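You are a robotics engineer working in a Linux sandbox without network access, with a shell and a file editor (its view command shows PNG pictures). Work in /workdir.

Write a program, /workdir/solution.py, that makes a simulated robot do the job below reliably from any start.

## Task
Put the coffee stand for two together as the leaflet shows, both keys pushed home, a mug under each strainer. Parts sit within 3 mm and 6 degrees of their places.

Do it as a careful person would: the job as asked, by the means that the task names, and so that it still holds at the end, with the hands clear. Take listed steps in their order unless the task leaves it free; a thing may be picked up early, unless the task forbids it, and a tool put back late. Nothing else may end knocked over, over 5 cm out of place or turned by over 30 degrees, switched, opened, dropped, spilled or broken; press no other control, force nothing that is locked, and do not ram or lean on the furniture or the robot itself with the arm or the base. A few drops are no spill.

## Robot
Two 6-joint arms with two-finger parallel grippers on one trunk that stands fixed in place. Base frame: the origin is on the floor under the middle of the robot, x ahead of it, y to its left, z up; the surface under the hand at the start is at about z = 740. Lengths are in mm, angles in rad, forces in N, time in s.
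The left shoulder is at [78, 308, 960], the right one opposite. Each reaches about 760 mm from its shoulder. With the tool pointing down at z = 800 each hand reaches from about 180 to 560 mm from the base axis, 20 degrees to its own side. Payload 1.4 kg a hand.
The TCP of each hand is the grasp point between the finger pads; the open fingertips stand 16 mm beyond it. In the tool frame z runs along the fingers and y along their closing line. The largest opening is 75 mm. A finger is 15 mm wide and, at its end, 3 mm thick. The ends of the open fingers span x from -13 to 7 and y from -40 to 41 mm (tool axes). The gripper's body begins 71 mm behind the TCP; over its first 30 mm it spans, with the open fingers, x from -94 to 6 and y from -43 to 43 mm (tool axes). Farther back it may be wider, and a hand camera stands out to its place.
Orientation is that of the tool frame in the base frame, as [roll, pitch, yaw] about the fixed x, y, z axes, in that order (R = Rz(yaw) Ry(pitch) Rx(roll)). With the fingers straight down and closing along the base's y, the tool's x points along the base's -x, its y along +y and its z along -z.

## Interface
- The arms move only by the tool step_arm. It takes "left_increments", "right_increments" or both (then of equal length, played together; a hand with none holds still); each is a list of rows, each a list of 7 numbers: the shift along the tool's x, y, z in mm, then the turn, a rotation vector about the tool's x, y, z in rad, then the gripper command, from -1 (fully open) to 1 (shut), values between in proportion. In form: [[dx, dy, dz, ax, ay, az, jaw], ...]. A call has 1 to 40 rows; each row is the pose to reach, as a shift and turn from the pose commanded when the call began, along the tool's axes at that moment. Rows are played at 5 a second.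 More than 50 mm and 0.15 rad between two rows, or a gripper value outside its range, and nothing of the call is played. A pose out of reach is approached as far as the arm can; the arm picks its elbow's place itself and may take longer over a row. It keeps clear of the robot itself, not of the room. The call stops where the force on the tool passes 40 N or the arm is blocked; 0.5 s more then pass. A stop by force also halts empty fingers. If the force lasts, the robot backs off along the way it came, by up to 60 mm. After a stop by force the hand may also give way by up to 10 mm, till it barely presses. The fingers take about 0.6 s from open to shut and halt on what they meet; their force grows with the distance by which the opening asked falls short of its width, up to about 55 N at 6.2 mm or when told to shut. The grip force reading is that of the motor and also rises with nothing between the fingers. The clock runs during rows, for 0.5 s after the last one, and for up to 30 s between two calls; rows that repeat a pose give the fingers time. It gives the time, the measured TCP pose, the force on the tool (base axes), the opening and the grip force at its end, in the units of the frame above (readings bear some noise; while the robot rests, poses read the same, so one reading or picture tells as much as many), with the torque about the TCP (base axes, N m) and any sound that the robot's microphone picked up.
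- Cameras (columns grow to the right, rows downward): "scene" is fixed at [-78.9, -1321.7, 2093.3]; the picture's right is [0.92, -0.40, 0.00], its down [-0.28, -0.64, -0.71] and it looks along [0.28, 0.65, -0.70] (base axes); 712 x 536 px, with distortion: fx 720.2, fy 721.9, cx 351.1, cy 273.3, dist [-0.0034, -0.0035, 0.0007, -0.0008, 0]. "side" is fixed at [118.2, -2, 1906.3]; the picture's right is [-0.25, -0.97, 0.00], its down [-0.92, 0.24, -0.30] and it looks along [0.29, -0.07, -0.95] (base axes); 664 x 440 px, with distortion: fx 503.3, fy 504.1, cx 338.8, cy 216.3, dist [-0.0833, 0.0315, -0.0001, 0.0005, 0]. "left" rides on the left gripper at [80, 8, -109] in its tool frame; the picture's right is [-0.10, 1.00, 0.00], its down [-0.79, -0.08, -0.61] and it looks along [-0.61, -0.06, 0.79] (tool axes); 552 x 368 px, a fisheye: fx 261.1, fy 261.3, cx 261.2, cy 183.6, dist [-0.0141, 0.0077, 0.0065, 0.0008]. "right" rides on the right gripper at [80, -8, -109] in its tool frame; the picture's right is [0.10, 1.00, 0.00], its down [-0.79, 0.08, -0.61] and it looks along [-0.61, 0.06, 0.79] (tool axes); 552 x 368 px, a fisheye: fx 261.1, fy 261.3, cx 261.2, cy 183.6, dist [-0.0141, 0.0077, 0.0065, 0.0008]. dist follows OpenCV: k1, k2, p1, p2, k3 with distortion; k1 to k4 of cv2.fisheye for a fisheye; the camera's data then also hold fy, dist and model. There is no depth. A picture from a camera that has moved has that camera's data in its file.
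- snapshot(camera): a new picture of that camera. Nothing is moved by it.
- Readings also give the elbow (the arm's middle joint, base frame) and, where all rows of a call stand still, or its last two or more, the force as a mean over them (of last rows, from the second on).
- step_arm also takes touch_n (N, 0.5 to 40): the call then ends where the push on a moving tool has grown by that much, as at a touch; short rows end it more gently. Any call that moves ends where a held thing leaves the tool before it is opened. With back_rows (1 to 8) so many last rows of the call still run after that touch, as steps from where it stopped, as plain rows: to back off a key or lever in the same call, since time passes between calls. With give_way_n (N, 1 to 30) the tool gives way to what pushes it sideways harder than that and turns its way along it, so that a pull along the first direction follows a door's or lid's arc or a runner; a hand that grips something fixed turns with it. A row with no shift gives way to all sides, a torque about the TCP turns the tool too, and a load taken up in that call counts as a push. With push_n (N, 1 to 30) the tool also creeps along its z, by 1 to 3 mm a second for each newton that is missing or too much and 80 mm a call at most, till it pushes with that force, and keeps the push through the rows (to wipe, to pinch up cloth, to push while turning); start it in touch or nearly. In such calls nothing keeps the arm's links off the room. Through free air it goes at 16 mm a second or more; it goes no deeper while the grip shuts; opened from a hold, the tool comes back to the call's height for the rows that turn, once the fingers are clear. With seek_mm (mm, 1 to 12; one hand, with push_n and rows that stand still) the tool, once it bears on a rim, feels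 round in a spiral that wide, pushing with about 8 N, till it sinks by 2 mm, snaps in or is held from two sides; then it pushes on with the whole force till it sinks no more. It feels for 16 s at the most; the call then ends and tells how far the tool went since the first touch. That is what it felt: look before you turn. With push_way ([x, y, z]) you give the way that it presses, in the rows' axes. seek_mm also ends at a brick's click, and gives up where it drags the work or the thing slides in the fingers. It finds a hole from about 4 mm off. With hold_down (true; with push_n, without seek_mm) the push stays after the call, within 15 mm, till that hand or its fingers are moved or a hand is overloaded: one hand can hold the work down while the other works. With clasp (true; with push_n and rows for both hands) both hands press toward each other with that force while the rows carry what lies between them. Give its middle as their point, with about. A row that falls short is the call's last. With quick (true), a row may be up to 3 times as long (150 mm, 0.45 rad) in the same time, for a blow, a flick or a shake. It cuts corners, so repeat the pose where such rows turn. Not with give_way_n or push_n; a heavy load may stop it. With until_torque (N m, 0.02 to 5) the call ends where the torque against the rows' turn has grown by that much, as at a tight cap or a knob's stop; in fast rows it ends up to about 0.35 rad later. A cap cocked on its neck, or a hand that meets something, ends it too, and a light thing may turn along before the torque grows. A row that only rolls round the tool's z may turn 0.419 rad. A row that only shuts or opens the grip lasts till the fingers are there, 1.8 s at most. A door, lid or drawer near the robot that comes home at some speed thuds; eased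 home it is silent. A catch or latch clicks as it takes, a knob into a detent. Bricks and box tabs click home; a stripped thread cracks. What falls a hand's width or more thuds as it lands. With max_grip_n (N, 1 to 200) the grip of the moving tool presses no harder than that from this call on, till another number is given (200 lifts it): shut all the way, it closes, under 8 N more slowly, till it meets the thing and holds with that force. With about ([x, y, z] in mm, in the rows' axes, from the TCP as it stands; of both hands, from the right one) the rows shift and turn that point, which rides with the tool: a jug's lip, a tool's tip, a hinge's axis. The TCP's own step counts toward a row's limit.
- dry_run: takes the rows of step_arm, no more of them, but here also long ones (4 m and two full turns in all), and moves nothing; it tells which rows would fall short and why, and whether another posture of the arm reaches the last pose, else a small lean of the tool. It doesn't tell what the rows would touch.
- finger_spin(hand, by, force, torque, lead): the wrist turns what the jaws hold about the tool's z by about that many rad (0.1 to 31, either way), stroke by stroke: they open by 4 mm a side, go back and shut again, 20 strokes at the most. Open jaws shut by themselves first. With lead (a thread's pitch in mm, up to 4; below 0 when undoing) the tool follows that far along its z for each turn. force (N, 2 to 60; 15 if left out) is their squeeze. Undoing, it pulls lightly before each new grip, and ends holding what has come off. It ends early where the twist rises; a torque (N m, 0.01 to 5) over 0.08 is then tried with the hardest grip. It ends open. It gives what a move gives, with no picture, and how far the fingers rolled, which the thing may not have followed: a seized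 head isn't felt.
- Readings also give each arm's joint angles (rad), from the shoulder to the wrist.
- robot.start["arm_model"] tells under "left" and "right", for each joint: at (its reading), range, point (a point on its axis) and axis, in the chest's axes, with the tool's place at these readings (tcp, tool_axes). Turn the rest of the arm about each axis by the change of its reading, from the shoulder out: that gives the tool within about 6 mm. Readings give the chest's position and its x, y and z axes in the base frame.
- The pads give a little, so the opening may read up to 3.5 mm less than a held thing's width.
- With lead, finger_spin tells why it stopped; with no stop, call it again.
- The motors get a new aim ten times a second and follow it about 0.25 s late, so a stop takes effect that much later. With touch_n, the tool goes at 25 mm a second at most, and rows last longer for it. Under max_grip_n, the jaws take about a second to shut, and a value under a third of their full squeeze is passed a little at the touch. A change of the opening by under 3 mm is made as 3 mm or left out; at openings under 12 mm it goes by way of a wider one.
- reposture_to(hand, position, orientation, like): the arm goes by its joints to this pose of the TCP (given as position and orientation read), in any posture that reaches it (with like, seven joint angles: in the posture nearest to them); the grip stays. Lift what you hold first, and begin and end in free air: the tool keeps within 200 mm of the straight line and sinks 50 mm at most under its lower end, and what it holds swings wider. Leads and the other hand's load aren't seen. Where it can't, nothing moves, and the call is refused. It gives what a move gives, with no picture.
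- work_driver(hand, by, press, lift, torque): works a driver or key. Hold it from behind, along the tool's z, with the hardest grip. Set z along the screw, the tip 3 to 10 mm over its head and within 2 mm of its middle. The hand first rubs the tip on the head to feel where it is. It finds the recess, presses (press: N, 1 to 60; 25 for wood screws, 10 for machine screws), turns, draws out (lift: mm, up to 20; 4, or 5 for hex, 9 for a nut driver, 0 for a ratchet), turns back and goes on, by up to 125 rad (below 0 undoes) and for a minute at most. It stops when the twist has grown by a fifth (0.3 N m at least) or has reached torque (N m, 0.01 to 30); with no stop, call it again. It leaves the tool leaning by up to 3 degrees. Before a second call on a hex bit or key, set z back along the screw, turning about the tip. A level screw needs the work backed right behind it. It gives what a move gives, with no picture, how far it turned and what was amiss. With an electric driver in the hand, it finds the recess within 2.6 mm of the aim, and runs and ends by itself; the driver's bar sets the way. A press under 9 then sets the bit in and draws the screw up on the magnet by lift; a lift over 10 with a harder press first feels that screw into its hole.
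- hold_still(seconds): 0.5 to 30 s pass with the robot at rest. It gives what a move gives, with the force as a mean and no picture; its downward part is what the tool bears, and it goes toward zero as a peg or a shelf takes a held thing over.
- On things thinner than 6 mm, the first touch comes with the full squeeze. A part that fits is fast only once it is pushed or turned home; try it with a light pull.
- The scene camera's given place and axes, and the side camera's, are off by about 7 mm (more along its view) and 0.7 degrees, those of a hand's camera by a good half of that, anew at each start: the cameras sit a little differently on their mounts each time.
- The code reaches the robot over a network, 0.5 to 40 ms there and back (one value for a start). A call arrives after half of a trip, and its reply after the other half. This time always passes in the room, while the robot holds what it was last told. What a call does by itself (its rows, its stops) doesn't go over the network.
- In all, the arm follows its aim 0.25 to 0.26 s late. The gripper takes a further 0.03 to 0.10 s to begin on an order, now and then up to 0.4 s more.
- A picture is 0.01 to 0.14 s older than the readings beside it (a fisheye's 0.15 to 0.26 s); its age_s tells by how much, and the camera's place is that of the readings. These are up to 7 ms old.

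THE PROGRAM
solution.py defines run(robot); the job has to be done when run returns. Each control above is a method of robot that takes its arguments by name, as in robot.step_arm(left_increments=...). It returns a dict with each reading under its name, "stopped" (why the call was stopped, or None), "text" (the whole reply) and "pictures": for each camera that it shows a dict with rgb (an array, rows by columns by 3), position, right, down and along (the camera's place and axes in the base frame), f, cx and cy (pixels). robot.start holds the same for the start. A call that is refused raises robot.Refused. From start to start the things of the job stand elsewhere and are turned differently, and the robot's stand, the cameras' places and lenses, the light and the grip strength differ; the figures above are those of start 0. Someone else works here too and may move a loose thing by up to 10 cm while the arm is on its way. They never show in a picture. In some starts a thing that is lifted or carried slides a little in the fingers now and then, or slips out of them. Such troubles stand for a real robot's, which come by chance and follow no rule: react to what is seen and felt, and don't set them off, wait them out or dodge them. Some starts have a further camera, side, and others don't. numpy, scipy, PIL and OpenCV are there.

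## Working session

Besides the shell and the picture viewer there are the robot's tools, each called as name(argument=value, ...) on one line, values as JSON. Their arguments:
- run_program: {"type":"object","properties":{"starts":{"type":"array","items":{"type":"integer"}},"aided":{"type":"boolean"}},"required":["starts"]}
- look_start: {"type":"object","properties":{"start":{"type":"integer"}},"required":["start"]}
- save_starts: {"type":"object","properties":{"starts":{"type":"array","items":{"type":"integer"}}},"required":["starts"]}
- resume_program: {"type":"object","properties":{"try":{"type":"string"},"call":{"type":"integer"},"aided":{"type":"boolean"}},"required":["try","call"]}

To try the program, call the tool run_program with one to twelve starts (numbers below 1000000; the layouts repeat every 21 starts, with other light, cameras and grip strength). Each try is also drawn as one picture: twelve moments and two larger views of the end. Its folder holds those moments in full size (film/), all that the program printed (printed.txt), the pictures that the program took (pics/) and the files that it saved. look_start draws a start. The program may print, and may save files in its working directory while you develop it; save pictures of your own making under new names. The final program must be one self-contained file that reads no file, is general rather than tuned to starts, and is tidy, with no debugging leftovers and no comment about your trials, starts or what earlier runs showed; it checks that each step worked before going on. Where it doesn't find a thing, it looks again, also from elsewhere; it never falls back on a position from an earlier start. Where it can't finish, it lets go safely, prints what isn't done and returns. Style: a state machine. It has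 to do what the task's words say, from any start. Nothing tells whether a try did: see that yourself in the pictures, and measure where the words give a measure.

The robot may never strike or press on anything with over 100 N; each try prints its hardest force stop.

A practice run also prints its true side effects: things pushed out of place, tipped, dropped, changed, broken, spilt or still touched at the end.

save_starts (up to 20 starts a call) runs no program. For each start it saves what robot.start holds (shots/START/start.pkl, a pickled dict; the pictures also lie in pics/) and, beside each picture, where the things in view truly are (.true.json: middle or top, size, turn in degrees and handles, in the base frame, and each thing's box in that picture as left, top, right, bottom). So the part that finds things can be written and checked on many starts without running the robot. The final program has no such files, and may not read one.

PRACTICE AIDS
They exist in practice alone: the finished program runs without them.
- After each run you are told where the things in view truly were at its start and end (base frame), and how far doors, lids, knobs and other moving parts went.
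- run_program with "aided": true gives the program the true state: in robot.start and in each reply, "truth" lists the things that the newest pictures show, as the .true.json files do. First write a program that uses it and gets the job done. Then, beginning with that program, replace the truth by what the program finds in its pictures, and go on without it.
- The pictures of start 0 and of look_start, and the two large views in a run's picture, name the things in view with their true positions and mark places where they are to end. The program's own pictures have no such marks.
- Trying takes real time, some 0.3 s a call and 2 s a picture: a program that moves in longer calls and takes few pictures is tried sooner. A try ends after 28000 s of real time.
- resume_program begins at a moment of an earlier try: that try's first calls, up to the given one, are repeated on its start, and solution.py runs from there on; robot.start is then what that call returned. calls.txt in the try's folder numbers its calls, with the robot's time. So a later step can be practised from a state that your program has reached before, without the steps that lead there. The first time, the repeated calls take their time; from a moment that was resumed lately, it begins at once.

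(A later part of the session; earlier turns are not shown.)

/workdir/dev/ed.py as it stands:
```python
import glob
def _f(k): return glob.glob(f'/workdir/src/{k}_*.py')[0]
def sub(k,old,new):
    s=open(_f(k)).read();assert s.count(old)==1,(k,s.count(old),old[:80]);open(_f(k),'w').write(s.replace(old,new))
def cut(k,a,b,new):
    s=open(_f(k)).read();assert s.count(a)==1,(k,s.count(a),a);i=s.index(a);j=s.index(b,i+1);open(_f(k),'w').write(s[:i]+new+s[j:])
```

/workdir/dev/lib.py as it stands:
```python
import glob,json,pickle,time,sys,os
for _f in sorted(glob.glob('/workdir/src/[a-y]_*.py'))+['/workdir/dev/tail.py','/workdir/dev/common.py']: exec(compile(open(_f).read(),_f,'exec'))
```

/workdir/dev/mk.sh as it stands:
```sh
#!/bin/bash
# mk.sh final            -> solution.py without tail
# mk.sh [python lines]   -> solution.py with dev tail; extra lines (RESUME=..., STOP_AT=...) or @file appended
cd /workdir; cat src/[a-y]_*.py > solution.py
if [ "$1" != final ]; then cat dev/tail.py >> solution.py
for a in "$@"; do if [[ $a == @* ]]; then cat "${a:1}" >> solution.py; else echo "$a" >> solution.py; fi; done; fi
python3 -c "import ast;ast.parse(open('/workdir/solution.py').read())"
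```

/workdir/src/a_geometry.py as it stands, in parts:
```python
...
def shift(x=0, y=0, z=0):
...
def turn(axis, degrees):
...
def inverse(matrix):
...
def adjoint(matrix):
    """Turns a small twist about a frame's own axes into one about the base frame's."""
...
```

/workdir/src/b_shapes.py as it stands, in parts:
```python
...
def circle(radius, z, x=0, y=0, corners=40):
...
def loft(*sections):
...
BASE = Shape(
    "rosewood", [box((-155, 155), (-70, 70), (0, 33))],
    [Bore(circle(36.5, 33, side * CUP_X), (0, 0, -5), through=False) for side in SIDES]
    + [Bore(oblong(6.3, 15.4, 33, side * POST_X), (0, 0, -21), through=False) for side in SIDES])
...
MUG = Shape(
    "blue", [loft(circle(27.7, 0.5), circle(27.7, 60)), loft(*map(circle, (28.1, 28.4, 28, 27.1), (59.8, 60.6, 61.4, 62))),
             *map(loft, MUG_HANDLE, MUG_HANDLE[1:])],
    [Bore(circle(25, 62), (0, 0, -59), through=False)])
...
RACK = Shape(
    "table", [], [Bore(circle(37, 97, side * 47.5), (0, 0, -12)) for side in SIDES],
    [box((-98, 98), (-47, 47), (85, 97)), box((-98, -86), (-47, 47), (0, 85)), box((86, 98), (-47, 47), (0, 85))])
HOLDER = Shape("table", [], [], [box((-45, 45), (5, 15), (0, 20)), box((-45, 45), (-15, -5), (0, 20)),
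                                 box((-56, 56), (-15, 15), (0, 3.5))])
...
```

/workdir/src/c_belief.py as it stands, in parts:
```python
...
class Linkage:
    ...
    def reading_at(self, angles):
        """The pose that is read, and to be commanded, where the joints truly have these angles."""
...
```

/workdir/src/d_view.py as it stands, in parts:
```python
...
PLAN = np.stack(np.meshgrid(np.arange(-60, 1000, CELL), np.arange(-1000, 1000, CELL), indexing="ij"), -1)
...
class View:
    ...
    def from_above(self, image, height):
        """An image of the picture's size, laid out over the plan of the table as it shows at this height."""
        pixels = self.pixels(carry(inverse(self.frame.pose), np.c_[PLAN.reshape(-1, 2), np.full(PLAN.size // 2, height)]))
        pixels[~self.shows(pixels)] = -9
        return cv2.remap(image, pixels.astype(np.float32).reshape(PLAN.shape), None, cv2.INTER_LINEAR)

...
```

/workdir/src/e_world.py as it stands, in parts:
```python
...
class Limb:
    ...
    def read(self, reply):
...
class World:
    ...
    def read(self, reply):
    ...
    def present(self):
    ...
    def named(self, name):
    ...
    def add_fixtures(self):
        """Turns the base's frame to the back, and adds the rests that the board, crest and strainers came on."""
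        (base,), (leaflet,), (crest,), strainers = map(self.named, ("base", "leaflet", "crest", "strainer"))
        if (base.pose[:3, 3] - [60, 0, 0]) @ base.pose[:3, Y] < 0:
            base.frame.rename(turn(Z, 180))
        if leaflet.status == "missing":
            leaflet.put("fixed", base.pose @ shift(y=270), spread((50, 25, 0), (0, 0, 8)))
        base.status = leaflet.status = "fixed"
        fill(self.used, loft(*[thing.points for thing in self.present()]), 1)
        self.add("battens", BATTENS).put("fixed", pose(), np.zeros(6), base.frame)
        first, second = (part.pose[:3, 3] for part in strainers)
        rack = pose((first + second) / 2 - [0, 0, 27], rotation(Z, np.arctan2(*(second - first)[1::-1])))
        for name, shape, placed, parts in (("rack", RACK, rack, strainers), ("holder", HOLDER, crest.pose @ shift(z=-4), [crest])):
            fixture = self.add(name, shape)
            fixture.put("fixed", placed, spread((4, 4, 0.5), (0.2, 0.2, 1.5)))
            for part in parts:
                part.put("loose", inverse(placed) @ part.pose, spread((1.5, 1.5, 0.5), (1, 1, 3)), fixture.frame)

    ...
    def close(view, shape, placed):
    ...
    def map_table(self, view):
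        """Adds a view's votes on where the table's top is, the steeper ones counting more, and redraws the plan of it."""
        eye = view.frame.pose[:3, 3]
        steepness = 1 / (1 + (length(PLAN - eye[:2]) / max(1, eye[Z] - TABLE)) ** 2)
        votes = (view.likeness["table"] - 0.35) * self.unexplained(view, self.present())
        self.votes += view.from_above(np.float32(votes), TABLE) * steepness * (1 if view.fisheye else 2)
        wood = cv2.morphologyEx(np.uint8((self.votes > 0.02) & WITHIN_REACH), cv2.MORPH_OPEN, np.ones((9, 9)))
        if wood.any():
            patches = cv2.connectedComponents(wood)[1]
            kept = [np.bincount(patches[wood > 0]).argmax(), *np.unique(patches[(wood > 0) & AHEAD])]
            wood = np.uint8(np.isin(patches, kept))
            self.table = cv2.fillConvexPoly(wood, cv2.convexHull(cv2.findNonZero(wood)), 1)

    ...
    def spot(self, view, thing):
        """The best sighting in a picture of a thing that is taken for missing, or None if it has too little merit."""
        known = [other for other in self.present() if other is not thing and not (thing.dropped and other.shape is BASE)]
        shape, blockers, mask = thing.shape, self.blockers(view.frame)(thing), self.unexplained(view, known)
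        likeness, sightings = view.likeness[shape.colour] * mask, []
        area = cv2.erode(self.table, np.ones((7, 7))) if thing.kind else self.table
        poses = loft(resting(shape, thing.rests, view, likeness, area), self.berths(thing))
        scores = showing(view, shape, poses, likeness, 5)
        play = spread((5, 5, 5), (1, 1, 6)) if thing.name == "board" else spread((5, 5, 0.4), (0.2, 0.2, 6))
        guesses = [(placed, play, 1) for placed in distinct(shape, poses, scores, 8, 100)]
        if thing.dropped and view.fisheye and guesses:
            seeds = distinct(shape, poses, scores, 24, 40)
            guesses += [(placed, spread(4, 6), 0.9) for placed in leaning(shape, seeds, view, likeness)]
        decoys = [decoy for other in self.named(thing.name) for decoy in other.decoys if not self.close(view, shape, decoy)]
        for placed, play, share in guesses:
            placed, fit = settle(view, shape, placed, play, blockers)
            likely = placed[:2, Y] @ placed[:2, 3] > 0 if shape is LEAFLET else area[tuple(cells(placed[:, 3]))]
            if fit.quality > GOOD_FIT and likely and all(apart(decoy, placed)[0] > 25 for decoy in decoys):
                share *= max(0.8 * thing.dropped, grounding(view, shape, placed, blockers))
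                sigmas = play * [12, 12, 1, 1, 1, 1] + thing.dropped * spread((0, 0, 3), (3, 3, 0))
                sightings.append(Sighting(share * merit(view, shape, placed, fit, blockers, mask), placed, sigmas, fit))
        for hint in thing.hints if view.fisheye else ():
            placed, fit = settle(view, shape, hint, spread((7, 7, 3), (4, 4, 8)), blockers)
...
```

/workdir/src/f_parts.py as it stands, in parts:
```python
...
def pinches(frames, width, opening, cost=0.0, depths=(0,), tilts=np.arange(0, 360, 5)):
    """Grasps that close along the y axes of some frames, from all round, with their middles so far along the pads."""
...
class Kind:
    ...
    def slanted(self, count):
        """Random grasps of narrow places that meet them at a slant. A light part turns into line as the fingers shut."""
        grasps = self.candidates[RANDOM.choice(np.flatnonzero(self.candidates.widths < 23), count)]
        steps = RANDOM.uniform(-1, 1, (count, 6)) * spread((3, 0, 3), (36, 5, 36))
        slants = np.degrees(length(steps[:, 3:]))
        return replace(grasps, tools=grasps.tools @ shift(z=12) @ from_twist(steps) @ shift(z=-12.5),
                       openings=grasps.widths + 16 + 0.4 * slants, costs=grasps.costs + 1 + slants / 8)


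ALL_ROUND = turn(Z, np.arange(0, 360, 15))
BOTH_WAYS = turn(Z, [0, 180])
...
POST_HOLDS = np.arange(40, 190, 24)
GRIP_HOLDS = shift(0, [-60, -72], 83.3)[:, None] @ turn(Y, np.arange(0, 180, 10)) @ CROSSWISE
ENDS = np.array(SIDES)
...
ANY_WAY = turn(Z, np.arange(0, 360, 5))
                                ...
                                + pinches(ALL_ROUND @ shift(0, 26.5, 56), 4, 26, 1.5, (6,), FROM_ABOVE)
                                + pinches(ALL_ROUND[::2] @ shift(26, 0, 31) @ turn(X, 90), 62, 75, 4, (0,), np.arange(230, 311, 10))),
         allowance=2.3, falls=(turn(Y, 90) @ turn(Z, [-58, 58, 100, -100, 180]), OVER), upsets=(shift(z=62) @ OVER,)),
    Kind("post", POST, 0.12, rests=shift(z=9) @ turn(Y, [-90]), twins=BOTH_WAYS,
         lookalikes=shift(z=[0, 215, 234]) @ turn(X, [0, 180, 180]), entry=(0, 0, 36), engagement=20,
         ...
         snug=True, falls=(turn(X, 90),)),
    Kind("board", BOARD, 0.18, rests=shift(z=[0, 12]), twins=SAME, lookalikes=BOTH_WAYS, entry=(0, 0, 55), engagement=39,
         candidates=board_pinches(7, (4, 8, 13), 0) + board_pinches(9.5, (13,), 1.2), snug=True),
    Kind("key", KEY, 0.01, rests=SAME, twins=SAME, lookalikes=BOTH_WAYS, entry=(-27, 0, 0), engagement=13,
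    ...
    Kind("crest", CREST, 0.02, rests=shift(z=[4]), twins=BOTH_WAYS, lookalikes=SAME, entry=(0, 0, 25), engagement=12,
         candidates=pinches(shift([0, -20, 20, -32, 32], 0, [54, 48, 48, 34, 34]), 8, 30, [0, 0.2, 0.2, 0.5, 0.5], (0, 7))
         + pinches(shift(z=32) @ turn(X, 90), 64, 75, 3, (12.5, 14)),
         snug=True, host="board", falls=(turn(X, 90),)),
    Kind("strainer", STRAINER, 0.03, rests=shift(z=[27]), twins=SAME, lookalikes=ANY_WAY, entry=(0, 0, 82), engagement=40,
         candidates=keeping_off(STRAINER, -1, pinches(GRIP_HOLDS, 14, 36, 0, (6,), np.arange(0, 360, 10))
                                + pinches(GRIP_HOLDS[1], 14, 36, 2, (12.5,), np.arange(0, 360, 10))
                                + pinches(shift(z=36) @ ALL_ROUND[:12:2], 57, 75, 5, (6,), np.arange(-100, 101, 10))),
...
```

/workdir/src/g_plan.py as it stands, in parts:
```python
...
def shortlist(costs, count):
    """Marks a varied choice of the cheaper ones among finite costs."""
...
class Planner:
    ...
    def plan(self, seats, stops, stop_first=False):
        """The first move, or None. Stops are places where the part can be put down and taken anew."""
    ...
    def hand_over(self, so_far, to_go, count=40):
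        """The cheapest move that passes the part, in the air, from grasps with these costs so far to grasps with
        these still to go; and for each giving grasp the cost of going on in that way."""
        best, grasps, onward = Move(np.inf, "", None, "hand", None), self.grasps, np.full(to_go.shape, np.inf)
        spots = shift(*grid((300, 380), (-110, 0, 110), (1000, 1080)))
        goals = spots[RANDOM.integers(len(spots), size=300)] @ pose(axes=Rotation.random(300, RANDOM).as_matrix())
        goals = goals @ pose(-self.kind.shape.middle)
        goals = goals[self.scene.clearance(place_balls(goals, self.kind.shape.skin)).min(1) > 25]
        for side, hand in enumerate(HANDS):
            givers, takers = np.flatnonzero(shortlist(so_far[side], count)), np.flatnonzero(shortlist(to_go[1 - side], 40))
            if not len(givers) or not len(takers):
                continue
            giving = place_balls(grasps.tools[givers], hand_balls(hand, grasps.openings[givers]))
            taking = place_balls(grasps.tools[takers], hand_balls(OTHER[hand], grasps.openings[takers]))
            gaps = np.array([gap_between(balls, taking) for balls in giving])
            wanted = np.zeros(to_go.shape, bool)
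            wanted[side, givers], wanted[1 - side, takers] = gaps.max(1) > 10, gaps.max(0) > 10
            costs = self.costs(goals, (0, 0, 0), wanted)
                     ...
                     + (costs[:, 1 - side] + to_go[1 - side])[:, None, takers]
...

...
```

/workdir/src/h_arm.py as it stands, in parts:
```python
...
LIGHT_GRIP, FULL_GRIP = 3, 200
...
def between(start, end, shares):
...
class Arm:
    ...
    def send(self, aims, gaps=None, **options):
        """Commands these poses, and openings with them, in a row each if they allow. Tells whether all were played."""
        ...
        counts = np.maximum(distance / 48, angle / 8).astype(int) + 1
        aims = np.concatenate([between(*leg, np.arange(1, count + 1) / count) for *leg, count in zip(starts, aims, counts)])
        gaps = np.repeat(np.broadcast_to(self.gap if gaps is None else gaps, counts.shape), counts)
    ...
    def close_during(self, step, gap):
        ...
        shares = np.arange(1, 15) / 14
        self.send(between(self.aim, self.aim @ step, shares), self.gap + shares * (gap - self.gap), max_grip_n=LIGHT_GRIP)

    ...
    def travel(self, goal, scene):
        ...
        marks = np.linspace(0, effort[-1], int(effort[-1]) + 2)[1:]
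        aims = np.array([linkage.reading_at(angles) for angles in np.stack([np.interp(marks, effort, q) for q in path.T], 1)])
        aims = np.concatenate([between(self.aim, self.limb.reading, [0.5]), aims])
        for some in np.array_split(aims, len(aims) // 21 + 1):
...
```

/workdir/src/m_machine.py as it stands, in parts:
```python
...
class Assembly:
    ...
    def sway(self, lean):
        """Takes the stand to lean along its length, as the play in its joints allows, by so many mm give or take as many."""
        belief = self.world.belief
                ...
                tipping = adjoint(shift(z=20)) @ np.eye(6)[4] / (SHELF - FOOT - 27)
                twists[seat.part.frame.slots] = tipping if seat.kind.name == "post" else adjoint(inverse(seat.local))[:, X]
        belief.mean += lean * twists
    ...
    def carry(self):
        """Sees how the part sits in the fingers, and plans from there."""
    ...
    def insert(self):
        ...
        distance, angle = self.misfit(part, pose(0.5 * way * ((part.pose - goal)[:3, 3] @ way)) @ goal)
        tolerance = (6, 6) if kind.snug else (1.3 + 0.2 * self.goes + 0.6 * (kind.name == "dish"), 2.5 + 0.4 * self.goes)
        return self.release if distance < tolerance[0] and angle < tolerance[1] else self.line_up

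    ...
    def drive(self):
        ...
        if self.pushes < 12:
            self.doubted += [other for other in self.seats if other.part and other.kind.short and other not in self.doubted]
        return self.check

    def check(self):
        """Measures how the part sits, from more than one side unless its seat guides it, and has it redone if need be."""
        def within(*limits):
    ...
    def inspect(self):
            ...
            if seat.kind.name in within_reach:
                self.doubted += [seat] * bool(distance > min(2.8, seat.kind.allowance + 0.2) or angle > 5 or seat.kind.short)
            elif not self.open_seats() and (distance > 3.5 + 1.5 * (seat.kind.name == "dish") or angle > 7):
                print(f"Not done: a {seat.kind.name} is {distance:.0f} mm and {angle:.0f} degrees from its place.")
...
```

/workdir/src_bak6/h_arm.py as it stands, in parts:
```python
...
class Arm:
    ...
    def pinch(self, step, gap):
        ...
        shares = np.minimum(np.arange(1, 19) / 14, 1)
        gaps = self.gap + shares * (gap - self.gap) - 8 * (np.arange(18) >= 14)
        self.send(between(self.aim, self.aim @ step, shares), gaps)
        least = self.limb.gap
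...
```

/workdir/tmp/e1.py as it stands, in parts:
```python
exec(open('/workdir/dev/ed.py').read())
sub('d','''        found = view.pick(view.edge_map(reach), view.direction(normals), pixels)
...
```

```bash
cd /workdir; export OMP_NUM_THREADS=1; cp -r src src_bak11; sed -n 189,194p src/b_shapes.py; sed -n 67,71p src/d_view.py; python3 - <<'EOF'
exec(open('/workdir/dev/ed.py').read())
sub('b','''    "blue", [loft(circle(27.7, 0.5), circle(27.7, 60)), loft(*map(circle, (28.1, 28.4, 28, 27.1), (59.8, 60.6, 61.4, 62))),''',
'''    "blue", [loft(circle(27.7, 0.5), circle(27.7, 60)),
             loft(*map(circle, (28.1, 28.4, 28, 27.1), (59.8, 60.6, 61.4, 62))),''')
sub('d','''        pixels = self.pixels(carry(inverse(self.frame.pose), np.c_[PLAN.reshape(-1, 2), np.full(PLAN.size // 2, height)]))''',
'''        points = np.c_[PLAN.reshape(-1, 2), np.full(PLAN.size // 2, height)]
        pixels = self.pixels(carry(inverse(self.frame.pose), points))''')
sub('e','''        for name, shape, placed, parts in (("rack", RACK, rack, strainers), ("holder", HOLDER, crest.pose @ shift(z=-4), [crest])):''',
'''        holder = crest.pose @ shift(z=-4)
        for name, shape, placed, parts in (("rack", RACK, rack, strainers), ("holder", HOLDER, holder, [crest])):''')
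sub('e','''Adds a view's votes on where the table's top is, the steeper ones counting more, and redraws the plan of it.''','''Adds a view's votes on where the table's top is, the steeper ones counting more, and redraws its plan.''')
sub('e','''        known = [other for other in self.present() if other is not thing and not (thing.dropped and other.shape is BASE)]''',
'''        known = [other for other in self.present()
                 if other is not thing and not (thing.dropped and other.shape is BASE)]''')
sub('e','''        decoys = [decoy for other in self.named(thing.name) for decoy in other.decoys if not self.close(view, shape, decoy)]''',
'''        decoys = [decoy for other in self.named(thing.name) for decoy in other.decoys
                  if not self.close(view, shape, decoy)]''')
sub('f','''Random grasps of narrow places that meet them at a slant. A light part turns into line as the fingers shut.''','''Random grasps that meet narrow places at a slant. A light part turns into line as the fingers shut.''')
sub('f','''                                + pinches(ALL_ROUND[::2] @ shift(26, 0, 31) @ turn(X, 90), 62, 75, 4, (0,), np.arange(230, 311, 10))),
         allowance=2.3,''','''                                + pinches(ALL_ROUND[::2] @ shift(26, 0, 31) @ turn(X, 90), 62, 75, 4, (0,),
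                                          np.arange(230, 311, 10))),
         allowance=2.1,''')
sub('f','''lookalikes=BOTH_WAYS, entry=(0, 0, 55), engagement=39,
         candidates=board_pinches''','''lookalikes=BOTH_WAYS, entry=(0, 0, 55),
         engagement=39, candidates=board_pinches''')
sub('f','''         candidates=pinches(shift([0, -20, 20, -32, 32], 0, [54, 48, 48, 34, 34]), 8, 30, [0, 0.2, 0.2, 0.5, 0.5], (0, 7))''',
'''         candidates=pinches(CREST_HOLDS, 8, 30, [0, 0.2, 0.2, 0.5, 0.5], (0, 7))''')
sub('f','''GRIP_HOLDS =''','''CREST_HOLDS = shift([0, -20, 20, -32, 32], 0, [54, 48, 48, 34, 34])
GRIP_HOLDS =''')
sub('f','''lookalikes=ANY_WAY, entry=(0, 0, 82), engagement=40,
''','''lookalikes=ANY_WAY, entry=(0, 0, 82),
         engagement=40,
''')
sub('g','''            givers, takers = np.flatnonzero(shortlist(so_far[side], count)), np.flatnonzero(shortlist(to_go[1 - side], 40))''',
'''            givers = np.flatnonzero(shortlist(so_far[side], count))
            takers = np.flatnonzero(shortlist(to_go[1 - side], 40))''')
sub('h','''        aims = np.concatenate([between(*leg, np.arange(1, count + 1) / count) for *leg, count in zip(starts, aims, counts)])''',
'''        aims = np.concatenate([between(start, aim, np.arange(1, count + 1) / count)
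                               for start, aim, count in zip(starts, aims, counts)])''')
sub('h','''        self.send(between(self.aim, self.aim @ step, shares), self.gap + shares * (gap - self.gap), max_grip_n=LIGHT_GRIP)''',
'''        gaps = self.gap + shares * (gap - self.gap)
        self.send(between(self.aim, self.aim @ step, shares), gaps, max_grip_n=LIGHT_GRIP)''')
sub('h','''        aims = np.array([linkage.reading_at(angles) for angles in np.stack([np.interp(marks, effort, q) for q in path.T], 1)])
        aims = np.concatenate([between(self.aim, self.limb.reading, [0.5]), aims])''',
'''        path = np.stack([np.interp(marks, effort, joint) for joint in path.T], 1)
        aims = loft(between(self.aim, self.limb.reading, [0.5]), [linkage.reading_at(angles) for angles in path])''')
sub('m','''Takes the stand to lean along its length, as the play in its joints allows, by so many mm give or take as many.''','''Takes the stand to lean lengthwise, as the play in its joints allows, by so many mm give or take as many.''')
sub('m','''                twists[seat.part.frame.slots] = tipping if seat.kind.name == "post" else adjoint(inverse(seat.local))[:, X]''',
'''                sliding = adjoint(inverse(seat.local))[:, X]
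                twists[seat.part.frame.slots] = tipping if seat.kind.name == "post" else sliding''')
sub('m','''        tolerance = (6, 6) if kind.snug else (1.3 + 0.2 * self.goes + 0.6 * (kind.name == "dish"), 2.5 + 0.4 * self.goes)
        return self.release if distance < tolerance[0] and angle < tolerance[1] else self.line_up''',
'''        limits = (6, 6) if kind.snug else (1.3 + 0.2 * self.goes + 0.6 * (kind.name == "dish"), 2.5 + 0.4 * self.goes)
        return self.release if distance < limits[0] and angle < limits[1] else self.line_up''')
sub('m','''            self.doubted += [other for other in self.seats if other.part and other.kind.short and other not in self.doubted]''',
'''            self.doubted += [other for other in self.seats
                             if other.part and other.kind.short and other not in self.doubted]''')
sub('m','''Measures how the part sits, from more than one side unless its seat guides it, and has it redone if need be.''','''Measures how the part sits, from two sides unless its seat guides it, and has it redone if need be.''')
sub('m','''                self.doubted += [seat] * bool(distance > min(2.8, seat.kind.allowance + 0.2) or angle > 5 or seat.kind.short)
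''','''                if distance > min(2.8, seat.kind.allowance + 0.2) or angle > 5 or seat.kind.short:
                    self.doubted.append(seat)
''')
EOF
grep -n "^def loft" -A4 src/*.py; awk 'length>120{print FILENAME":"FNR": "length}' src/*.py
```

```text
MUG_HANDLE = [ball((x, 0, z), 2.8) for x, z in ((27, 51), (43.2, 49.5), (47, 42.8), (46, 22.2), (27, 13.8))]
MUG = Shape(
    "blue", [loft(circle(27.7, 0.5), circle(27.7, 60)), loft(*map(circle, (28.1, 28.4, 28, 27.1), (59.8, 60.6, 61.4, 62))),
             *map(loft, MUG_HANDLE, MUG_HANDLE[1:])],
    [Bore(circle(25, 62), (0, 0, -59), through=False)])
STRAINER = Shape(
    def from_above(self, image, height):
        """An image of the picture's size, laid out over the plan of the table as it shows at this height."""
        pixels = self.pixels(carry(inverse(self.frame.pose), np.c_[PLAN.reshape(-1, 2), np.full(PLAN.size // 2, height)]))
        pixels[~self.shows(pixels)] = -9
        return cv2.remap(image, pixels.astype(np.float32).reshape(PLAN.shape), None, cv2.INTER_LINEAR)
src/b_shapes.py:17:def loft(*sections):
src/b_shapes.py-18-    return np.vstack(sections)
src/b_shapes.py-19-
src/b_shapes.py-20-
src/b_shapes.py-21-def rod(start, end, radius, corners=12):
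```

```bash
cd /workdir; export OMP_NUM_THREADS=1; dev/mk.sh "limit(6000,16)"; timeout 250 python3 dev/t_dry.py 4 2>&1 | cut -c1-600 & timeout 250 python3 dev/t_dry.py 11 2>&1 | cut -c1-600; wait; rm -rf runs/025_*/pics runs/025_start{28,29,33,34,54}/ck
```

```text
11 50s 661c 170l  dish:r70(3) dish:r70(2) mug:r56(2) mug:r56(2) inspect key:r24(17) set_down post:r50(8) set_down post:r50(3) post:l50(12) hand_over board:r40(4) key:l18(8) set_down key:r18(3) drive key:r18(3) drive inspect crest:r8(22) strainer:r14(4) strainer:r14(6) set_down strainer:r14(2) inspect | 
4 53s 707c 178l  dish:r70(2) dish:r70(2) mug:r56(2) mug:r56(2) inspect post:l50(3) post:r50(9) set_down post:r50(3) board:r40(3) key:l18(8) set_down key:r18(3) drive key:l8(14) [fetch: the left arm has no free way] recover key:l24(14) set_down key:r18(4) drive inspect crest:r8(10) hand_over strainer:r14(6) set_down strainer:r14(2) strainer:r14(6) set_down strainer:r14(2) inspect | 
```

run_program(starts=[73,74,75,76,77,78,79,80,81,82,83,84], aided=true)

```text
start 73: the program ran to its end; ended at 1731 s after 1452 calls; force stops 0; side effects: none; picture: runs/026_start73/film.png
truly, at the start (base frame, mm): stand post middle [468.0, 169.0, 749.0], turned -175.0 degrees; wooden key middle [444.0, 372.0, 750.0], turned 65.0 degrees; drip dish middle [613.0, -288.0, 748.0], turned -31.0 degrees; blue enamel mug middle [256.0, -382.0, 771.0], turned -157.0 degrees; strainer cone middle [462.0, -499.0, 812.0], turned 0.0 degrees; stand post middle [574.0, 264.0, 749.0], turned 174.0 degrees; wooden key middle [355.0, 262.0, 750.0], turned 172.0 degrees; drip dish middle [706.0, -454.0, 748.0], turned -64.0 degrees; blue enamel mug middle [430.0, -314.0, 771.0], turned 156.0 degrees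; strainer cone middle [558.0, -499.0, 812.0], turned 0.0 degrees; top board middle [650.0, -50.0, 759.0], turned -90.0 degrees; painted crest middle [580.0, 330.0, 776.0], turned 0.0 degrees
truly, at the end (base frame, mm): stand post middle [495.0, 75.0, 870.0], turned -89.0 degrees; wooden key middle [496.0, -176.0, 972.0], turned 90.0 degrees; drip dish middle [496.0, -105.0, 776.0], turned 44.0 degrees; blue enamel mug middle [484.0, -106.0, 803.0], turned -179.0 degrees; strainer cone middle [471.0, 7.0, 937.0], turned -89.0 degrees; stand post middle [495.0, -175.0, 870.0], turned 90.0 degrees; wooden key middle [495.0, 75.0, 972.0], turned -89.0 degrees; drip dish middle [495.0, 6.0, 776.0], turned -44.0 degrees; blue enamel mug middle [483.0, 7.0, 803.0], turned -179.0 degrees; strainer cone middle [472.0, -106.0, 937.0], turned -90.0 degrees; top board middle [496.0, -51.0, 955.0], turned -90.0 degrees; painted crest middle [538.0, -50.0, 982.0], turned -89.0 degrees
Trouble: the dish has left the fingers
Trouble: the dish isn't where it was
Trouble: the crest has shifted in the fingers
Trouble: the crest has shifted in the fingers
Trouble: the crest has shifted in the fingers

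start 74: the program ran to its end; ended at 1770 s after 1438 calls; force stops 0; side effects: none; picture: runs/026_start74/film.png
truly, at the start (base frame, mm): stand post middle [553.0, -103.0, 749.0], turned 138.0 degrees; wooden key middle [760.0, -332.0, 750.0], turned -50.0 degrees; drip dish middle [343.0, -150.0, 748.0], turned 43.0 degrees; blue enamel mug middle [336.0, -661.0, 771.0], turned 52.0 degrees; strainer cone middle [80.0, -573.0, 812.0], turned -45.0 degrees; stand post middle [652.0, -69.0, 749.0], turned 127.0 degrees; wooden key middle [492.0, 124.0, 750.0], turned -50.0 degrees; drip dish middle [202.0, -174.0, 748.0], turned -32.0 degrees; blue enamel mug middle [202.0, -487.0, 771.0], turned -161.0 degrees; strainer cone middle [148.0, -641.0, 812.0], turned -45.0 degrees; top board middle [512.0, -420.0, 759.0], turned -139.0 degrees; painted crest middle [750.0, -71.0, 776.0], turned -45.0 degrees; stand base middle [421.0, -279.0, 756.0], turned -135.0 degrees
truly, at the end (base frame, mm): stand post middle [333.0, -368.0, 870.0], turned 45.0 degrees; wooden key middle [333.0, -368.0, 972.0], turned 44.0 degrees; drip dish middle [382.0, -320.0, 776.0], turned -138.0 degrees; blue enamel mug middle [454.0, -231.0, 803.0], turned 136.0 degrees; strainer cone middle [444.0, -223.0, 937.0], turned -135.0 degrees; stand post middle [510.0, -191.0, 870.0], turned -135.0 degrees; wooden key middle [511.0, -191.0, 972.0], turned -135.0 degrees; drip dish middle [459.0, -240.0, 776.0], turned -7.0 degrees; blue enamel mug middle [373.0, -311.0, 803.0], turned 135.0 degrees; strainer cone middle [365.0, -302.0, 937.0], turned -135.0 degrees; top board middle [421.0, -280.0, 955.0], turned -135.0 degrees; painted crest middle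 [452.0, -309.0, 982.0], turned 46.0 degrees; stand base middle [421.0, -279.0, 756.0], turned -135.0 degrees
Trouble: the dish has shifted in the fingers
Trouble: the post has left the fingers
Trouble: the crest has left the fingers
Trouble: the right arm was stopped

start 75: the program ran to its end; ended at 1664 s after 1420 calls; force stops 0; side effects: none; picture: runs/026_start75/film.png
truly, at the start (base frame, mm): stand post middle [500.0, 224.0, 749.0], turned -179.0 degrees; wooden key middle [279.0, 328.0, 750.0], turned -104.0 degrees; drip dish middle [437.0, -261.0, 748.0], turned -174.0 degrees; blue enamel mug middle [720.0, -273.0, 771.0], turned -55.0 degrees; strainer cone middle [412.0, -449.0, 812.0], turned 0.0 degrees; stand post middle [504.0, 316.0, 749.0], turned 180.0 degrees; wooden key middle [649.0, 254.0, 750.0], turned 96.0 degrees; drip dish middle [289.0, -165.0, 748.0], turned -32.0 degrees; blue enamel mug middle [588.0, -260.0, 771.0], turned 97.0 degrees; strainer cone middle [508.0, -449.0, 812.0], turned 0.0 degrees; top board middle [600.0, 0.0, 759.0], turned -90.0 degrees; painted crest middle [530.0, 380.0, 776.0], turned 0.0 degrees; stand base middle [445.0, 0.0, 756.0], turned -90.0 degrees
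truly, at the end (base frame, mm): stand post middle [445.0, -125.0, 870.0], turned 90.0 degrees; wooden key middle [445.0, 125.0, 972.0], turned -90.0 degrees; drip dish middle [445.0, 57.0, 776.0], turned -127.0 degrees; blue enamel mug middle [434.0, -55.0, 803.0], turned 180.0 degrees; strainer cone middle [421.0, -55.0, 937.0], turned -90.0 degrees; stand post middle [445.0, 125.0, 870.0], turned -90.0 degrees; wooden key middle [445.0, -125.0, 972.0], turned 90.0 degrees; drip dish middle [447.0, -57.0, 776.0], turned 167.0 degrees; blue enamel mug middle [435.0, 58.0, 803.0], turned -178.0 degrees; strainer cone middle [422.0, 56.0, 937.0], turned -90.0 degrees; top board middle [446.0, 0.0, 955.0], turned -90.0 degrees; painted crest middle [488.0, 0.0, 982.0], turned -90.0 degrees

start 76: the program ran to its end; ended at 1553 s after 1340 calls; force stops 0; side effects: none; picture: runs/026_start76/film.png
truly, at the start (base frame, mm): stand post middle [520.0, 103.0, 749.0], turned 177.0 degrees; wooden key middle [349.0, 289.0, 750.0], turned -76.0 degrees; drip dish middle [283.0, -405.0, 748.0], turned 64.0 degrees; blue enamel mug middle [313.0, -264.0, 771.0], turned -97.0 degrees; strainer cone middle [412.0, -549.0, 812.0], turned 0.0 degrees; stand post middle [514.0, 203.0, 749.0], turned 169.0 degrees; wooden key middle [513.0, 350.0, 750.0], turned -6.0 degrees; drip dish middle [676.0, -344.0, 748.0], turned 145.0 degrees; blue enamel mug middle [424.0, -327.0, 771.0], turned -159.0 degrees; strainer cone middle [508.0, -549.0, 812.0], turned 0.0 degrees; top board middle [642.0, -103.0, 759.0], turned -90.0 degrees; painted crest middle [530.0, 280.0, 776.0], turned 0.0 degrees; stand base middle [445.0, -100.0, 756.0], turned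 -90.0 degrees
truly, at the end (base frame, mm): stand post middle [445.0, -225.0, 870.0], turned -90.0 degrees; wooden key middle [445.0, 26.0, 972.0], turned -90.0 degrees; drip dish middle [445.0, -157.0, 776.0], turned -113.0 degrees; blue enamel mug middle [434.0, -155.0, 803.0], turned 180.0 degrees; strainer cone middle [421.0, -157.0, 937.0], turned -90.0 degrees; stand post middle [445.0, 25.0, 870.0], turned -90.0 degrees; wooden key middle [445.0, -226.0, 972.0], turned 90.0 degrees; drip dish middle [443.0, -44.0, 776.0], turned 78.0 degrees; blue enamel mug middle [434.0, -43.0, 803.0], turned -179.0 degrees; strainer cone middle [422.0, -43.0, 937.0], turned -90.0 degrees; top board middle [445.0, -100.0, 955.0], turned -90.0 degrees; painted crest middle [488.0, -101.0, 982.0], turned -89.0 degrees

start 77: the program ran to its end; ended at 1539 s after 1294 calls; force stops 0; side effects: none; picture: runs/026_start77/film.png
truly, at the start (base frame, mm): stand post middle [525.0, 208.0, 749.0], turned 179.0 degrees; wooden key middle [659.0, 315.0, 750.0], turned -179.0 degrees; drip dish middle [244.0, -129.0, 748.0], turned -85.0 degrees; blue enamel mug middle [358.0, -283.0, 771.0], turned 87.0 degrees; strainer cone middle [412.0, -449.0, 812.0], turned 0.0 degrees; stand post middle [469.0, 288.0, 749.0], turned 178.0 degrees; wooden key middle [256.0, 301.0, 750.0], turned 24.0 degrees; drip dish middle [556.0, -230.0, 748.0], turned -173.0 degrees; blue enamel mug middle [652.0, -342.0, 771.0], turned -44.0 degrees; strainer cone middle [508.0, -449.0, 812.0], turned 0.0 degrees; top board middle [600.0, 0.0, 759.0], turned -90.0 degrees; painted crest middle [530.0, 380.0, 776.0], turned 0.0 degrees; stand base middle [445.0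, 0.0, 756.0], turned -90.0 degrees
truly, at the end (base frame, mm): stand post middle [445.0, -125.0, 870.0], turned 89.0 degrees; wooden key middle [445.0, -126.0, 972.0], turned 89.0 degrees; drip dish middle [444.0, -55.0, 776.0], turned -40.0 degrees; blue enamel mug middle [434.0, -56.0, 803.0], turned -178.0 degrees; strainer cone middle [423.0, -56.0, 937.0], turned -90.0 degrees; stand post middle [445.0, 125.0, 870.0], turned -90.0 degrees; wooden key middle [446.0, 125.0, 972.0], turned -90.0 degrees; drip dish middle [444.0, 57.0, 776.0], turned -146.0 degrees; blue enamel mug middle [435.0, 56.0, 803.0], turned -180.0 degrees; strainer cone middle [422.0, 57.0, 937.0], turned -90.0 degrees; top board middle [446.0, 0.0, 955.0], turned -90.0 degrees; painted crest middle [488.0, 0.0, 982.0], turned -89.0 degrees

start 78: the program ran to its end; ended at 1665 s after 1430 calls; force stops 0; side effects: none; picture: runs/026_start78/film.png
truly, at the start (base frame, mm): stand post middle [580.0, 207.0, 749.0], turned -177.0 degrees; wooden key middle [325.0, 353.0, 750.0], turned 71.0 degrees; drip dish middle [282.0, -399.0, 748.0], turned 3.0 degrees; blue enamel mug middle [451.0, -246.0, 771.0], turned 92.0 degrees; strainer cone middle [462.0, -449.0, 812.0], turned 0.0 degrees; stand post middle [589.0, 299.0, 749.0], turned -175.0 degrees; wooden key middle [211.0, 175.0, 750.0], turned -159.0 degrees; drip dish middle [566.0, -274.0, 748.0], turned 174.0 degrees; blue enamel mug middle [332.0, -219.0, 771.0], turned -46.0 degrees; strainer cone middle [558.0, -449.0, 812.0], turned 0.0 degrees; top board middle [650.0, 0.0, 759.0], turned -90.0 degrees; painted crest middle [580.0, 380.0, 776.0], turned 0.0 degrees; stand base middle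 [495.0, 0.0, 756.0], turned -90.0 degrees
truly, at the end (base frame, mm): stand post middle [495.0, 125.0, 870.0], turned 90.0 degrees; wooden key middle [495.0, -126.0, 972.0], turned 89.0 degrees; drip dish middle [494.0, -56.0, 776.0], turned -177.0 degrees; blue enamel mug middle [484.0, 56.0, 803.0], turned -179.0 degrees; strainer cone middle [470.0, -55.0, 937.0], turned -89.0 degrees; stand post middle [495.0, -125.0, 870.0], turned 90.0 degrees; wooden key middle [495.0, 125.0, 972.0], turned -90.0 degrees; drip dish middle [497.0, 56.0, 776.0], turned -142.0 degrees; blue enamel mug middle [484.0, -56.0, 803.0], turned 179.0 degrees; strainer cone middle [471.0, 57.0, 937.0], turned -89.0 degrees; top board middle [495.0, -1.0, 955.0], turned -90.0 degrees; painted crest middle [537.0, -1.0, 982.0], turned -88.0 degrees
Trouble: the dish isn't where it was
No view: the left arm has no free way

start 79: the program ran to its end; ended at 1568 s after 1297 calls; force stops 0; side effects: none; picture: runs/026_start79/film.png
truly, at the start (base frame, mm): stand post middle [501.0, 123.0, 749.0], turned 179.0 degrees; wooden key middle [253.0, -23.0, 750.0], turned 32.0 degrees; drip dish middle [300.0, -378.0, 748.0], turned -12.0 degrees; blue enamel mug middle [416.0, -327.0, 771.0], turned 169.0 degrees; strainer cone middle [412.0, -549.0, 812.0], turned 0.0 degrees; stand post middle [520.0, 207.0, 749.0], turned 180.0 degrees; wooden key middle [665.0, 144.0, 750.0], turned -11.0 degrees; drip dish middle [517.0, -321.0, 748.0], turned -90.0 degrees; blue enamel mug middle [294.0, -248.0, 771.0], turned -163.0 degrees; strainer cone middle [508.0, -549.0, 812.0], turned 0.0 degrees; top board middle [614.0, -320.0, 754.0], turned 88.0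 degrees; painted crest middle [530.0, 280.0, 776.0], turned 0.0 degrees; stand base middle [445.0, -100.0, 756.0], turned -90.0 degrees
truly, at the end (base frame, mm): stand post middle [445.0, -225.0, 870.0], turned -90.0 degrees; wooden key middle [445.0, 25.0, 972.0], turned -90.0 degrees; drip dish middle [446.0, -157.0, 776.0], turned -101.0 degrees; blue enamel mug middle [434.0, -156.0, 803.0], turned -179.0 degrees; strainer cone middle [421.0, -156.0, 937.0], turned -90.0 degrees; stand post middle [445.0, 25.0, 870.0], turned -90.0 degrees; wooden key middle [445.0, -226.0, 972.0], turned 90.0 degrees; drip dish middle [446.0, -44.0, 776.0], turned -61.0 degrees; blue enamel mug middle [434.0, -43.0, 803.0], turned -179.0 degrees; strainer cone middle [421.0, -44.0, 937.0], turned -90.0 degrees; top board middle [445.0, -100.0, 955.0], turned -90.0 degrees; painted crest middle [487.0, -100.0, 982.0], turned -89.0 degrees

start 80: the program ran to its end; ended at 1672 s after 1370 calls; force stops 0; side effects: none; picture: runs/026_start80/film.png
truly, at the start (base frame, mm): stand post middle [498.0, -34.0, 749.0], turned 178.0 degrees; wooden key middle [328.0, -104.0, 750.0], turned -171.0 degrees; drip dish middle [428.0, -815.0, 748.0], turned 35.0 degrees; blue enamel mug middle [358.0, -534.0, 771.0], turned 165.0 degrees; strainer cone middle [412.0, -699.0, 812.0], turned 0.0 degrees; stand post middle [470.0, 51.0, 749.0], turned 175.0 degrees; wooden key middle [649.0, 114.0, 750.0], turned 10.0 degrees; drip dish middle [532.0, -552.0, 748.0], turned 26.0 degrees; blue enamel mug middle [236.0, -263.0, 771.0], turned 146.0 degrees; strainer cone middle [508.0, -699.0, 812.0], turned 0.0 degrees; top board middle [591.0,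 -246.0, 759.0], turned -90.0 degrees; painted crest middle [530.0, 130.0, 776.0], turned 0.0 degrees
truly, at the end (base frame, mm): stand post middle [445.0, -375.0, 870.0], turned -91.0 degrees; wooden key middle [445.0, -124.0, 972.0], turned -90.0 degrees; drip dish middle [445.0, -193.0, 776.0], turned -61.0 degrees; blue enamel mug middle [435.0, -194.0, 803.0], turned -179.0 degrees; strainer cone middle [421.0, -306.0, 937.0], turned -90.0 degrees; stand post middle [445.0, -125.0, 870.0], turned -90.0 degrees; wooden key middle [445.0, -376.0, 972.0], turned 89.0 degrees; drip dish middle [446.0, -306.0, 776.0], turned -118.0 degrees; blue enamel mug middle [434.0, -306.0, 803.0], turned 179.0 degrees; strainer cone middle [422.0, -194.0, 937.0], turned -90.0 degrees; top board middle [445.0, -250.0, 955.0], turned -90.0 degrees; painted crest middle [487.0, -250.0, 982.0], turned 90.0 degrees; stand base middle [445.0, -250.0, 756.0], turned -90.0 degrees
Trouble: the fingers don't hold the dish

start 81: the program ran to its end; ended at 1684 s after 1425 calls; force stops 0; side effects: none; picture: runs/026_start81/film.png
truly, at the start (base frame, mm): stand post middle [550.0, 204.0, 749.0], turned 180.0 degrees; wooden key middle [327.0, 148.0, 750.0], turned -128.0 degrees; drip dish middle [313.0, -103.0, 748.0], turned 84.0 degrees; blue enamel mug middle [371.0, -305.0, 771.0], turned -9.0 degrees; strainer cone middle [462.0, -449.0, 812.0], turned 0.0 degrees; stand post middle [550.0, 308.0, 749.0], turned -173.0 degrees; wooden key middle [358.0, 451.0, 750.0], turned -158.0 degrees; drip dish middle [522.0, -229.0, 748.0], turned 24.0 degrees; blue enamel mug middle [650.0, -287.0, 771.0], turned -55.0 degrees; strainer cone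 middle [558.0, -449.0, 812.0], turned 0.0 degrees; top board middle [653.0, 3.0, 759.0], turned -90.0 degrees; painted crest middle [580.0, 380.0, 776.0], turned 0.0 degrees; stand base middle [495.0, 0.0, 756.0], turned -90.0 degrees
truly, at the end (base frame, mm): stand post middle [495.0, -125.0, 870.0], turned 90.0 degrees; wooden key middle [495.0, 125.0, 972.0], turned -90.0 degrees; drip dish middle [495.0, -56.0, 776.0], turned -94.0 degrees; blue enamel mug middle [484.0, -55.0, 803.0], turned -180.0 degrees; strainer cone middle [472.0, -56.0, 937.0], turned -89.0 degrees; stand post middle [495.0, 125.0, 870.0], turned -90.0 degrees; wooden key middle [495.0, -126.0, 972.0], turned 90.0 degrees; drip dish middle [496.0, 57.0, 776.0], turned 87.0 degrees; blue enamel mug middle [485.0, 55.0, 803.0], turned -179.0 degrees; strainer cone middle [470.0, 55.0, 937.0], turned -90.0 degrees; top board middle [495.0, -1.0, 955.0], turned -90.0 degrees; painted crest middle [537.0, 0.0, 982.0], turned -88.0 degrees
Trouble: the strainer isn't where it was

start 82: the program ran to its end; ended at 1720 s after 1406 calls; force stops 0; side effects: none; picture: runs/026_start82/film.png
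truly, at the start (base frame, mm): stand post middle [508.0, 206.0, 749.0], turned -178.0 degrees; wooden key middle [317.0, 249.0, 750.0], turned 17.0 degrees; drip dish middle [653.0, -430.0, 748.0], turned -137.0 degrees; blue enamel mug middle [358.0, -231.0, 771.0], turned -131.0 degrees; strainer cone middle [412.0, -449.0, 812.0], turned 0.0 degrees; stand post middle [555.0, 323.0, 749.0], turned -178.0 degrees; wooden key middle [355.0, 392.0, 750.0], turned 163.0 degrees; drip dish middle [678.0, -230.0, 748.0], turned 119.0 degrees; blue enamel mug middle [484.0, -223.0, 771.0], turned 17.0 degrees; strainer cone middle [508.0, -449.0, 812.0], turned 0.0 degrees; top board middle [600.0, 0.0, 759.0], turned -90.0 degrees; painted crest middle [530.0, 380.0, 776.0], turned 0.0 degrees; stand base middle [445.0, 0.0, 756.0], turned -90.0 degrees
truly, at the end (base frame, mm): stand post middle [445.0, 125.0, 870.0], turned -89.0 degrees; wooden key middle [445.0, 125.0, 972.0], turned -89.0 degrees; drip dish middle [446.0, 56.0, 776.0], turned 132.0 degrees; blue enamel mug middle [435.0, -55.0, 803.0], turned -180.0 degrees; strainer cone middle [421.0, -55.0, 937.0], turned -88.0 degrees; stand post middle [445.0, -125.0, 870.0], turned 89.0 degrees; wooden key middle [445.0, -126.0, 972.0], turned 89.0 degrees; drip dish middle [447.0, -57.0, 776.0], turned 52.0 degrees; blue enamel mug middle [435.0, 55.0, 803.0], turned -179.0 degrees; strainer cone middle [422.0, 56.0, 937.0], turned -90.0 degrees; top board middle [446.0, 0.0, 955.0], turned -90.0 degrees; painted crest middle [488.0, 0.0, 982.0], turned -88.0 degrees
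Trouble: the dish has left the fingers

start 83: the program ran to its end; ended at 1634 s after 1362 calls; force stops 0; side effects: none; picture: runs/026_start83/film.png
truly, at the start (base frame, mm): stand post middle [551.0, 112.0, 749.0], turned -174.0 degrees; wooden key middle [588.0, 367.0, 750.0], turned -119.0 degrees; drip dish middle [233.0, -425.0, 748.0], turned 8.0 degrees; blue enamel mug middle [360.0, -368.0, 771.0], turned -70.0 degrees; strainer cone middle [462.0, -549.0, 812.0], turned 0.0 degrees; stand post middle [568.0, 211.0, 749.0], turned 175.0 degrees; wooden key middle [414.0, 235.0, 750.0], turned 78.0 degrees; drip dish middle [342.0, -215.0, 748.0], turned 26.0 degrees; blue enamel mug middle [636.0, -311.0, 771.0], turned -14.0 degrees; strainer cone middle [558.0, -549.0, 812.0], turned 0.0 degrees; top board middle [650.0, -100.0, 759.0], turned -90.0 degrees; painted crest middle [580.0, 280.0, 776.0], turned 0.0 degrees; stand base middle [495.0, -100.0, 756.0], turned -90.0 degrees
truly, at the end (base frame, mm): stand post middle [495.0, -225.0, 870.0], turned -90.0 degrees; wooden key middle [495.0, -226.0, 972.0], turned 90.0 degrees; drip dish middle [495.0, -156.0, 776.0], turned -95.0 degrees; blue enamel mug middle [483.0, -156.0, 803.0], turned 179.0 degrees; strainer cone middle [472.0, -156.0, 937.0], turned -91.0 degrees; stand post middle [495.0, 25.0, 870.0], turned -90.0 degrees; wooden key middle [496.0, 25.0, 972.0], turned -90.0 degrees; drip dish middle [494.0, -43.0, 776.0], turned -169.0 degrees; blue enamel mug middle [485.0, -44.0, 803.0], turned 179.0 degrees; strainer cone middle [471.0, -44.0, 937.0], turned -90.0 degrees; top board middle [495.0, -100.0, 955.0], turned -90.0 degrees; painted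 crest middle [537.0, -101.0, 982.0], turned -90.0 degrees
Trouble: the crest has shifted in the fingers

start 84: the program ran to its end; ended at 1765 s after 1449 calls; force stops 0; side effects: none; picture: runs/026_start84/film.png
truly, at the start (base frame, mm): stand post middle [569.0, 175.0, 749.0], turned -179.0 degrees; wooden key middle [573.0, 452.0, 750.0], turned -133.0 degrees; drip dish middle [584.0, -582.0, 748.0], turned 156.0 degrees; blue enamel mug middle [433.0, -279.0, 771.0], turned 69.0 degrees; strainer cone middle [462.0, -499.0, 812.0], turned 0.0 degrees; stand post middle [580.0, 269.0, 749.0], turned 175.0 degrees; wooden key middle [410.0, 190.0, 750.0], turned 72.0 degrees; drip dish middle [322.0, 13.0, 748.0], turned -67.0 degrees; blue enamel mug middle [653.0, -272.0, 771.0], turned -68.0 degrees; strainer cone middle [558.0, -499.0, 812.0], turned 0.0 degrees; top board middle [650.0, -50.0, 759.0], turned -90.0 degrees; painted crest middle [580.0, 330.0, 776.0], turned 0.0 degrees
truly, at the end (base frame, mm): stand post middle [495.0, -175.0, 870.0], turned -90.0 degrees; wooden key middle [494.0, -176.0, 972.0], turned 90.0 degrees; drip dish middle [495.0, 6.0, 776.0], turned 178.0 degrees; blue enamel mug middle [484.0, -105.0, 803.0], turned -179.0 degrees; strainer cone middle [471.0, -106.0, 937.0], turned -90.0 degrees; stand post middle [495.0, 75.0, 870.0], turned -90.0 degrees; wooden key middle [495.0, 75.0, 972.0], turned -90.0 degrees; drip dish middle [496.0, -107.0, 776.0], turned 111.0 degrees; blue enamel mug middle [485.0, 5.0, 803.0], turned -180.0 degrees; strainer cone middle [471.0, 5.0, 937.0], turned -90.0 degrees; top board middle [495.0, -51.0, 955.0], turned -90.0 degrees; painted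 crest middle [537.0, -51.0, 982.0], turned -90.0 degrees
Trouble: the post sits badly
```

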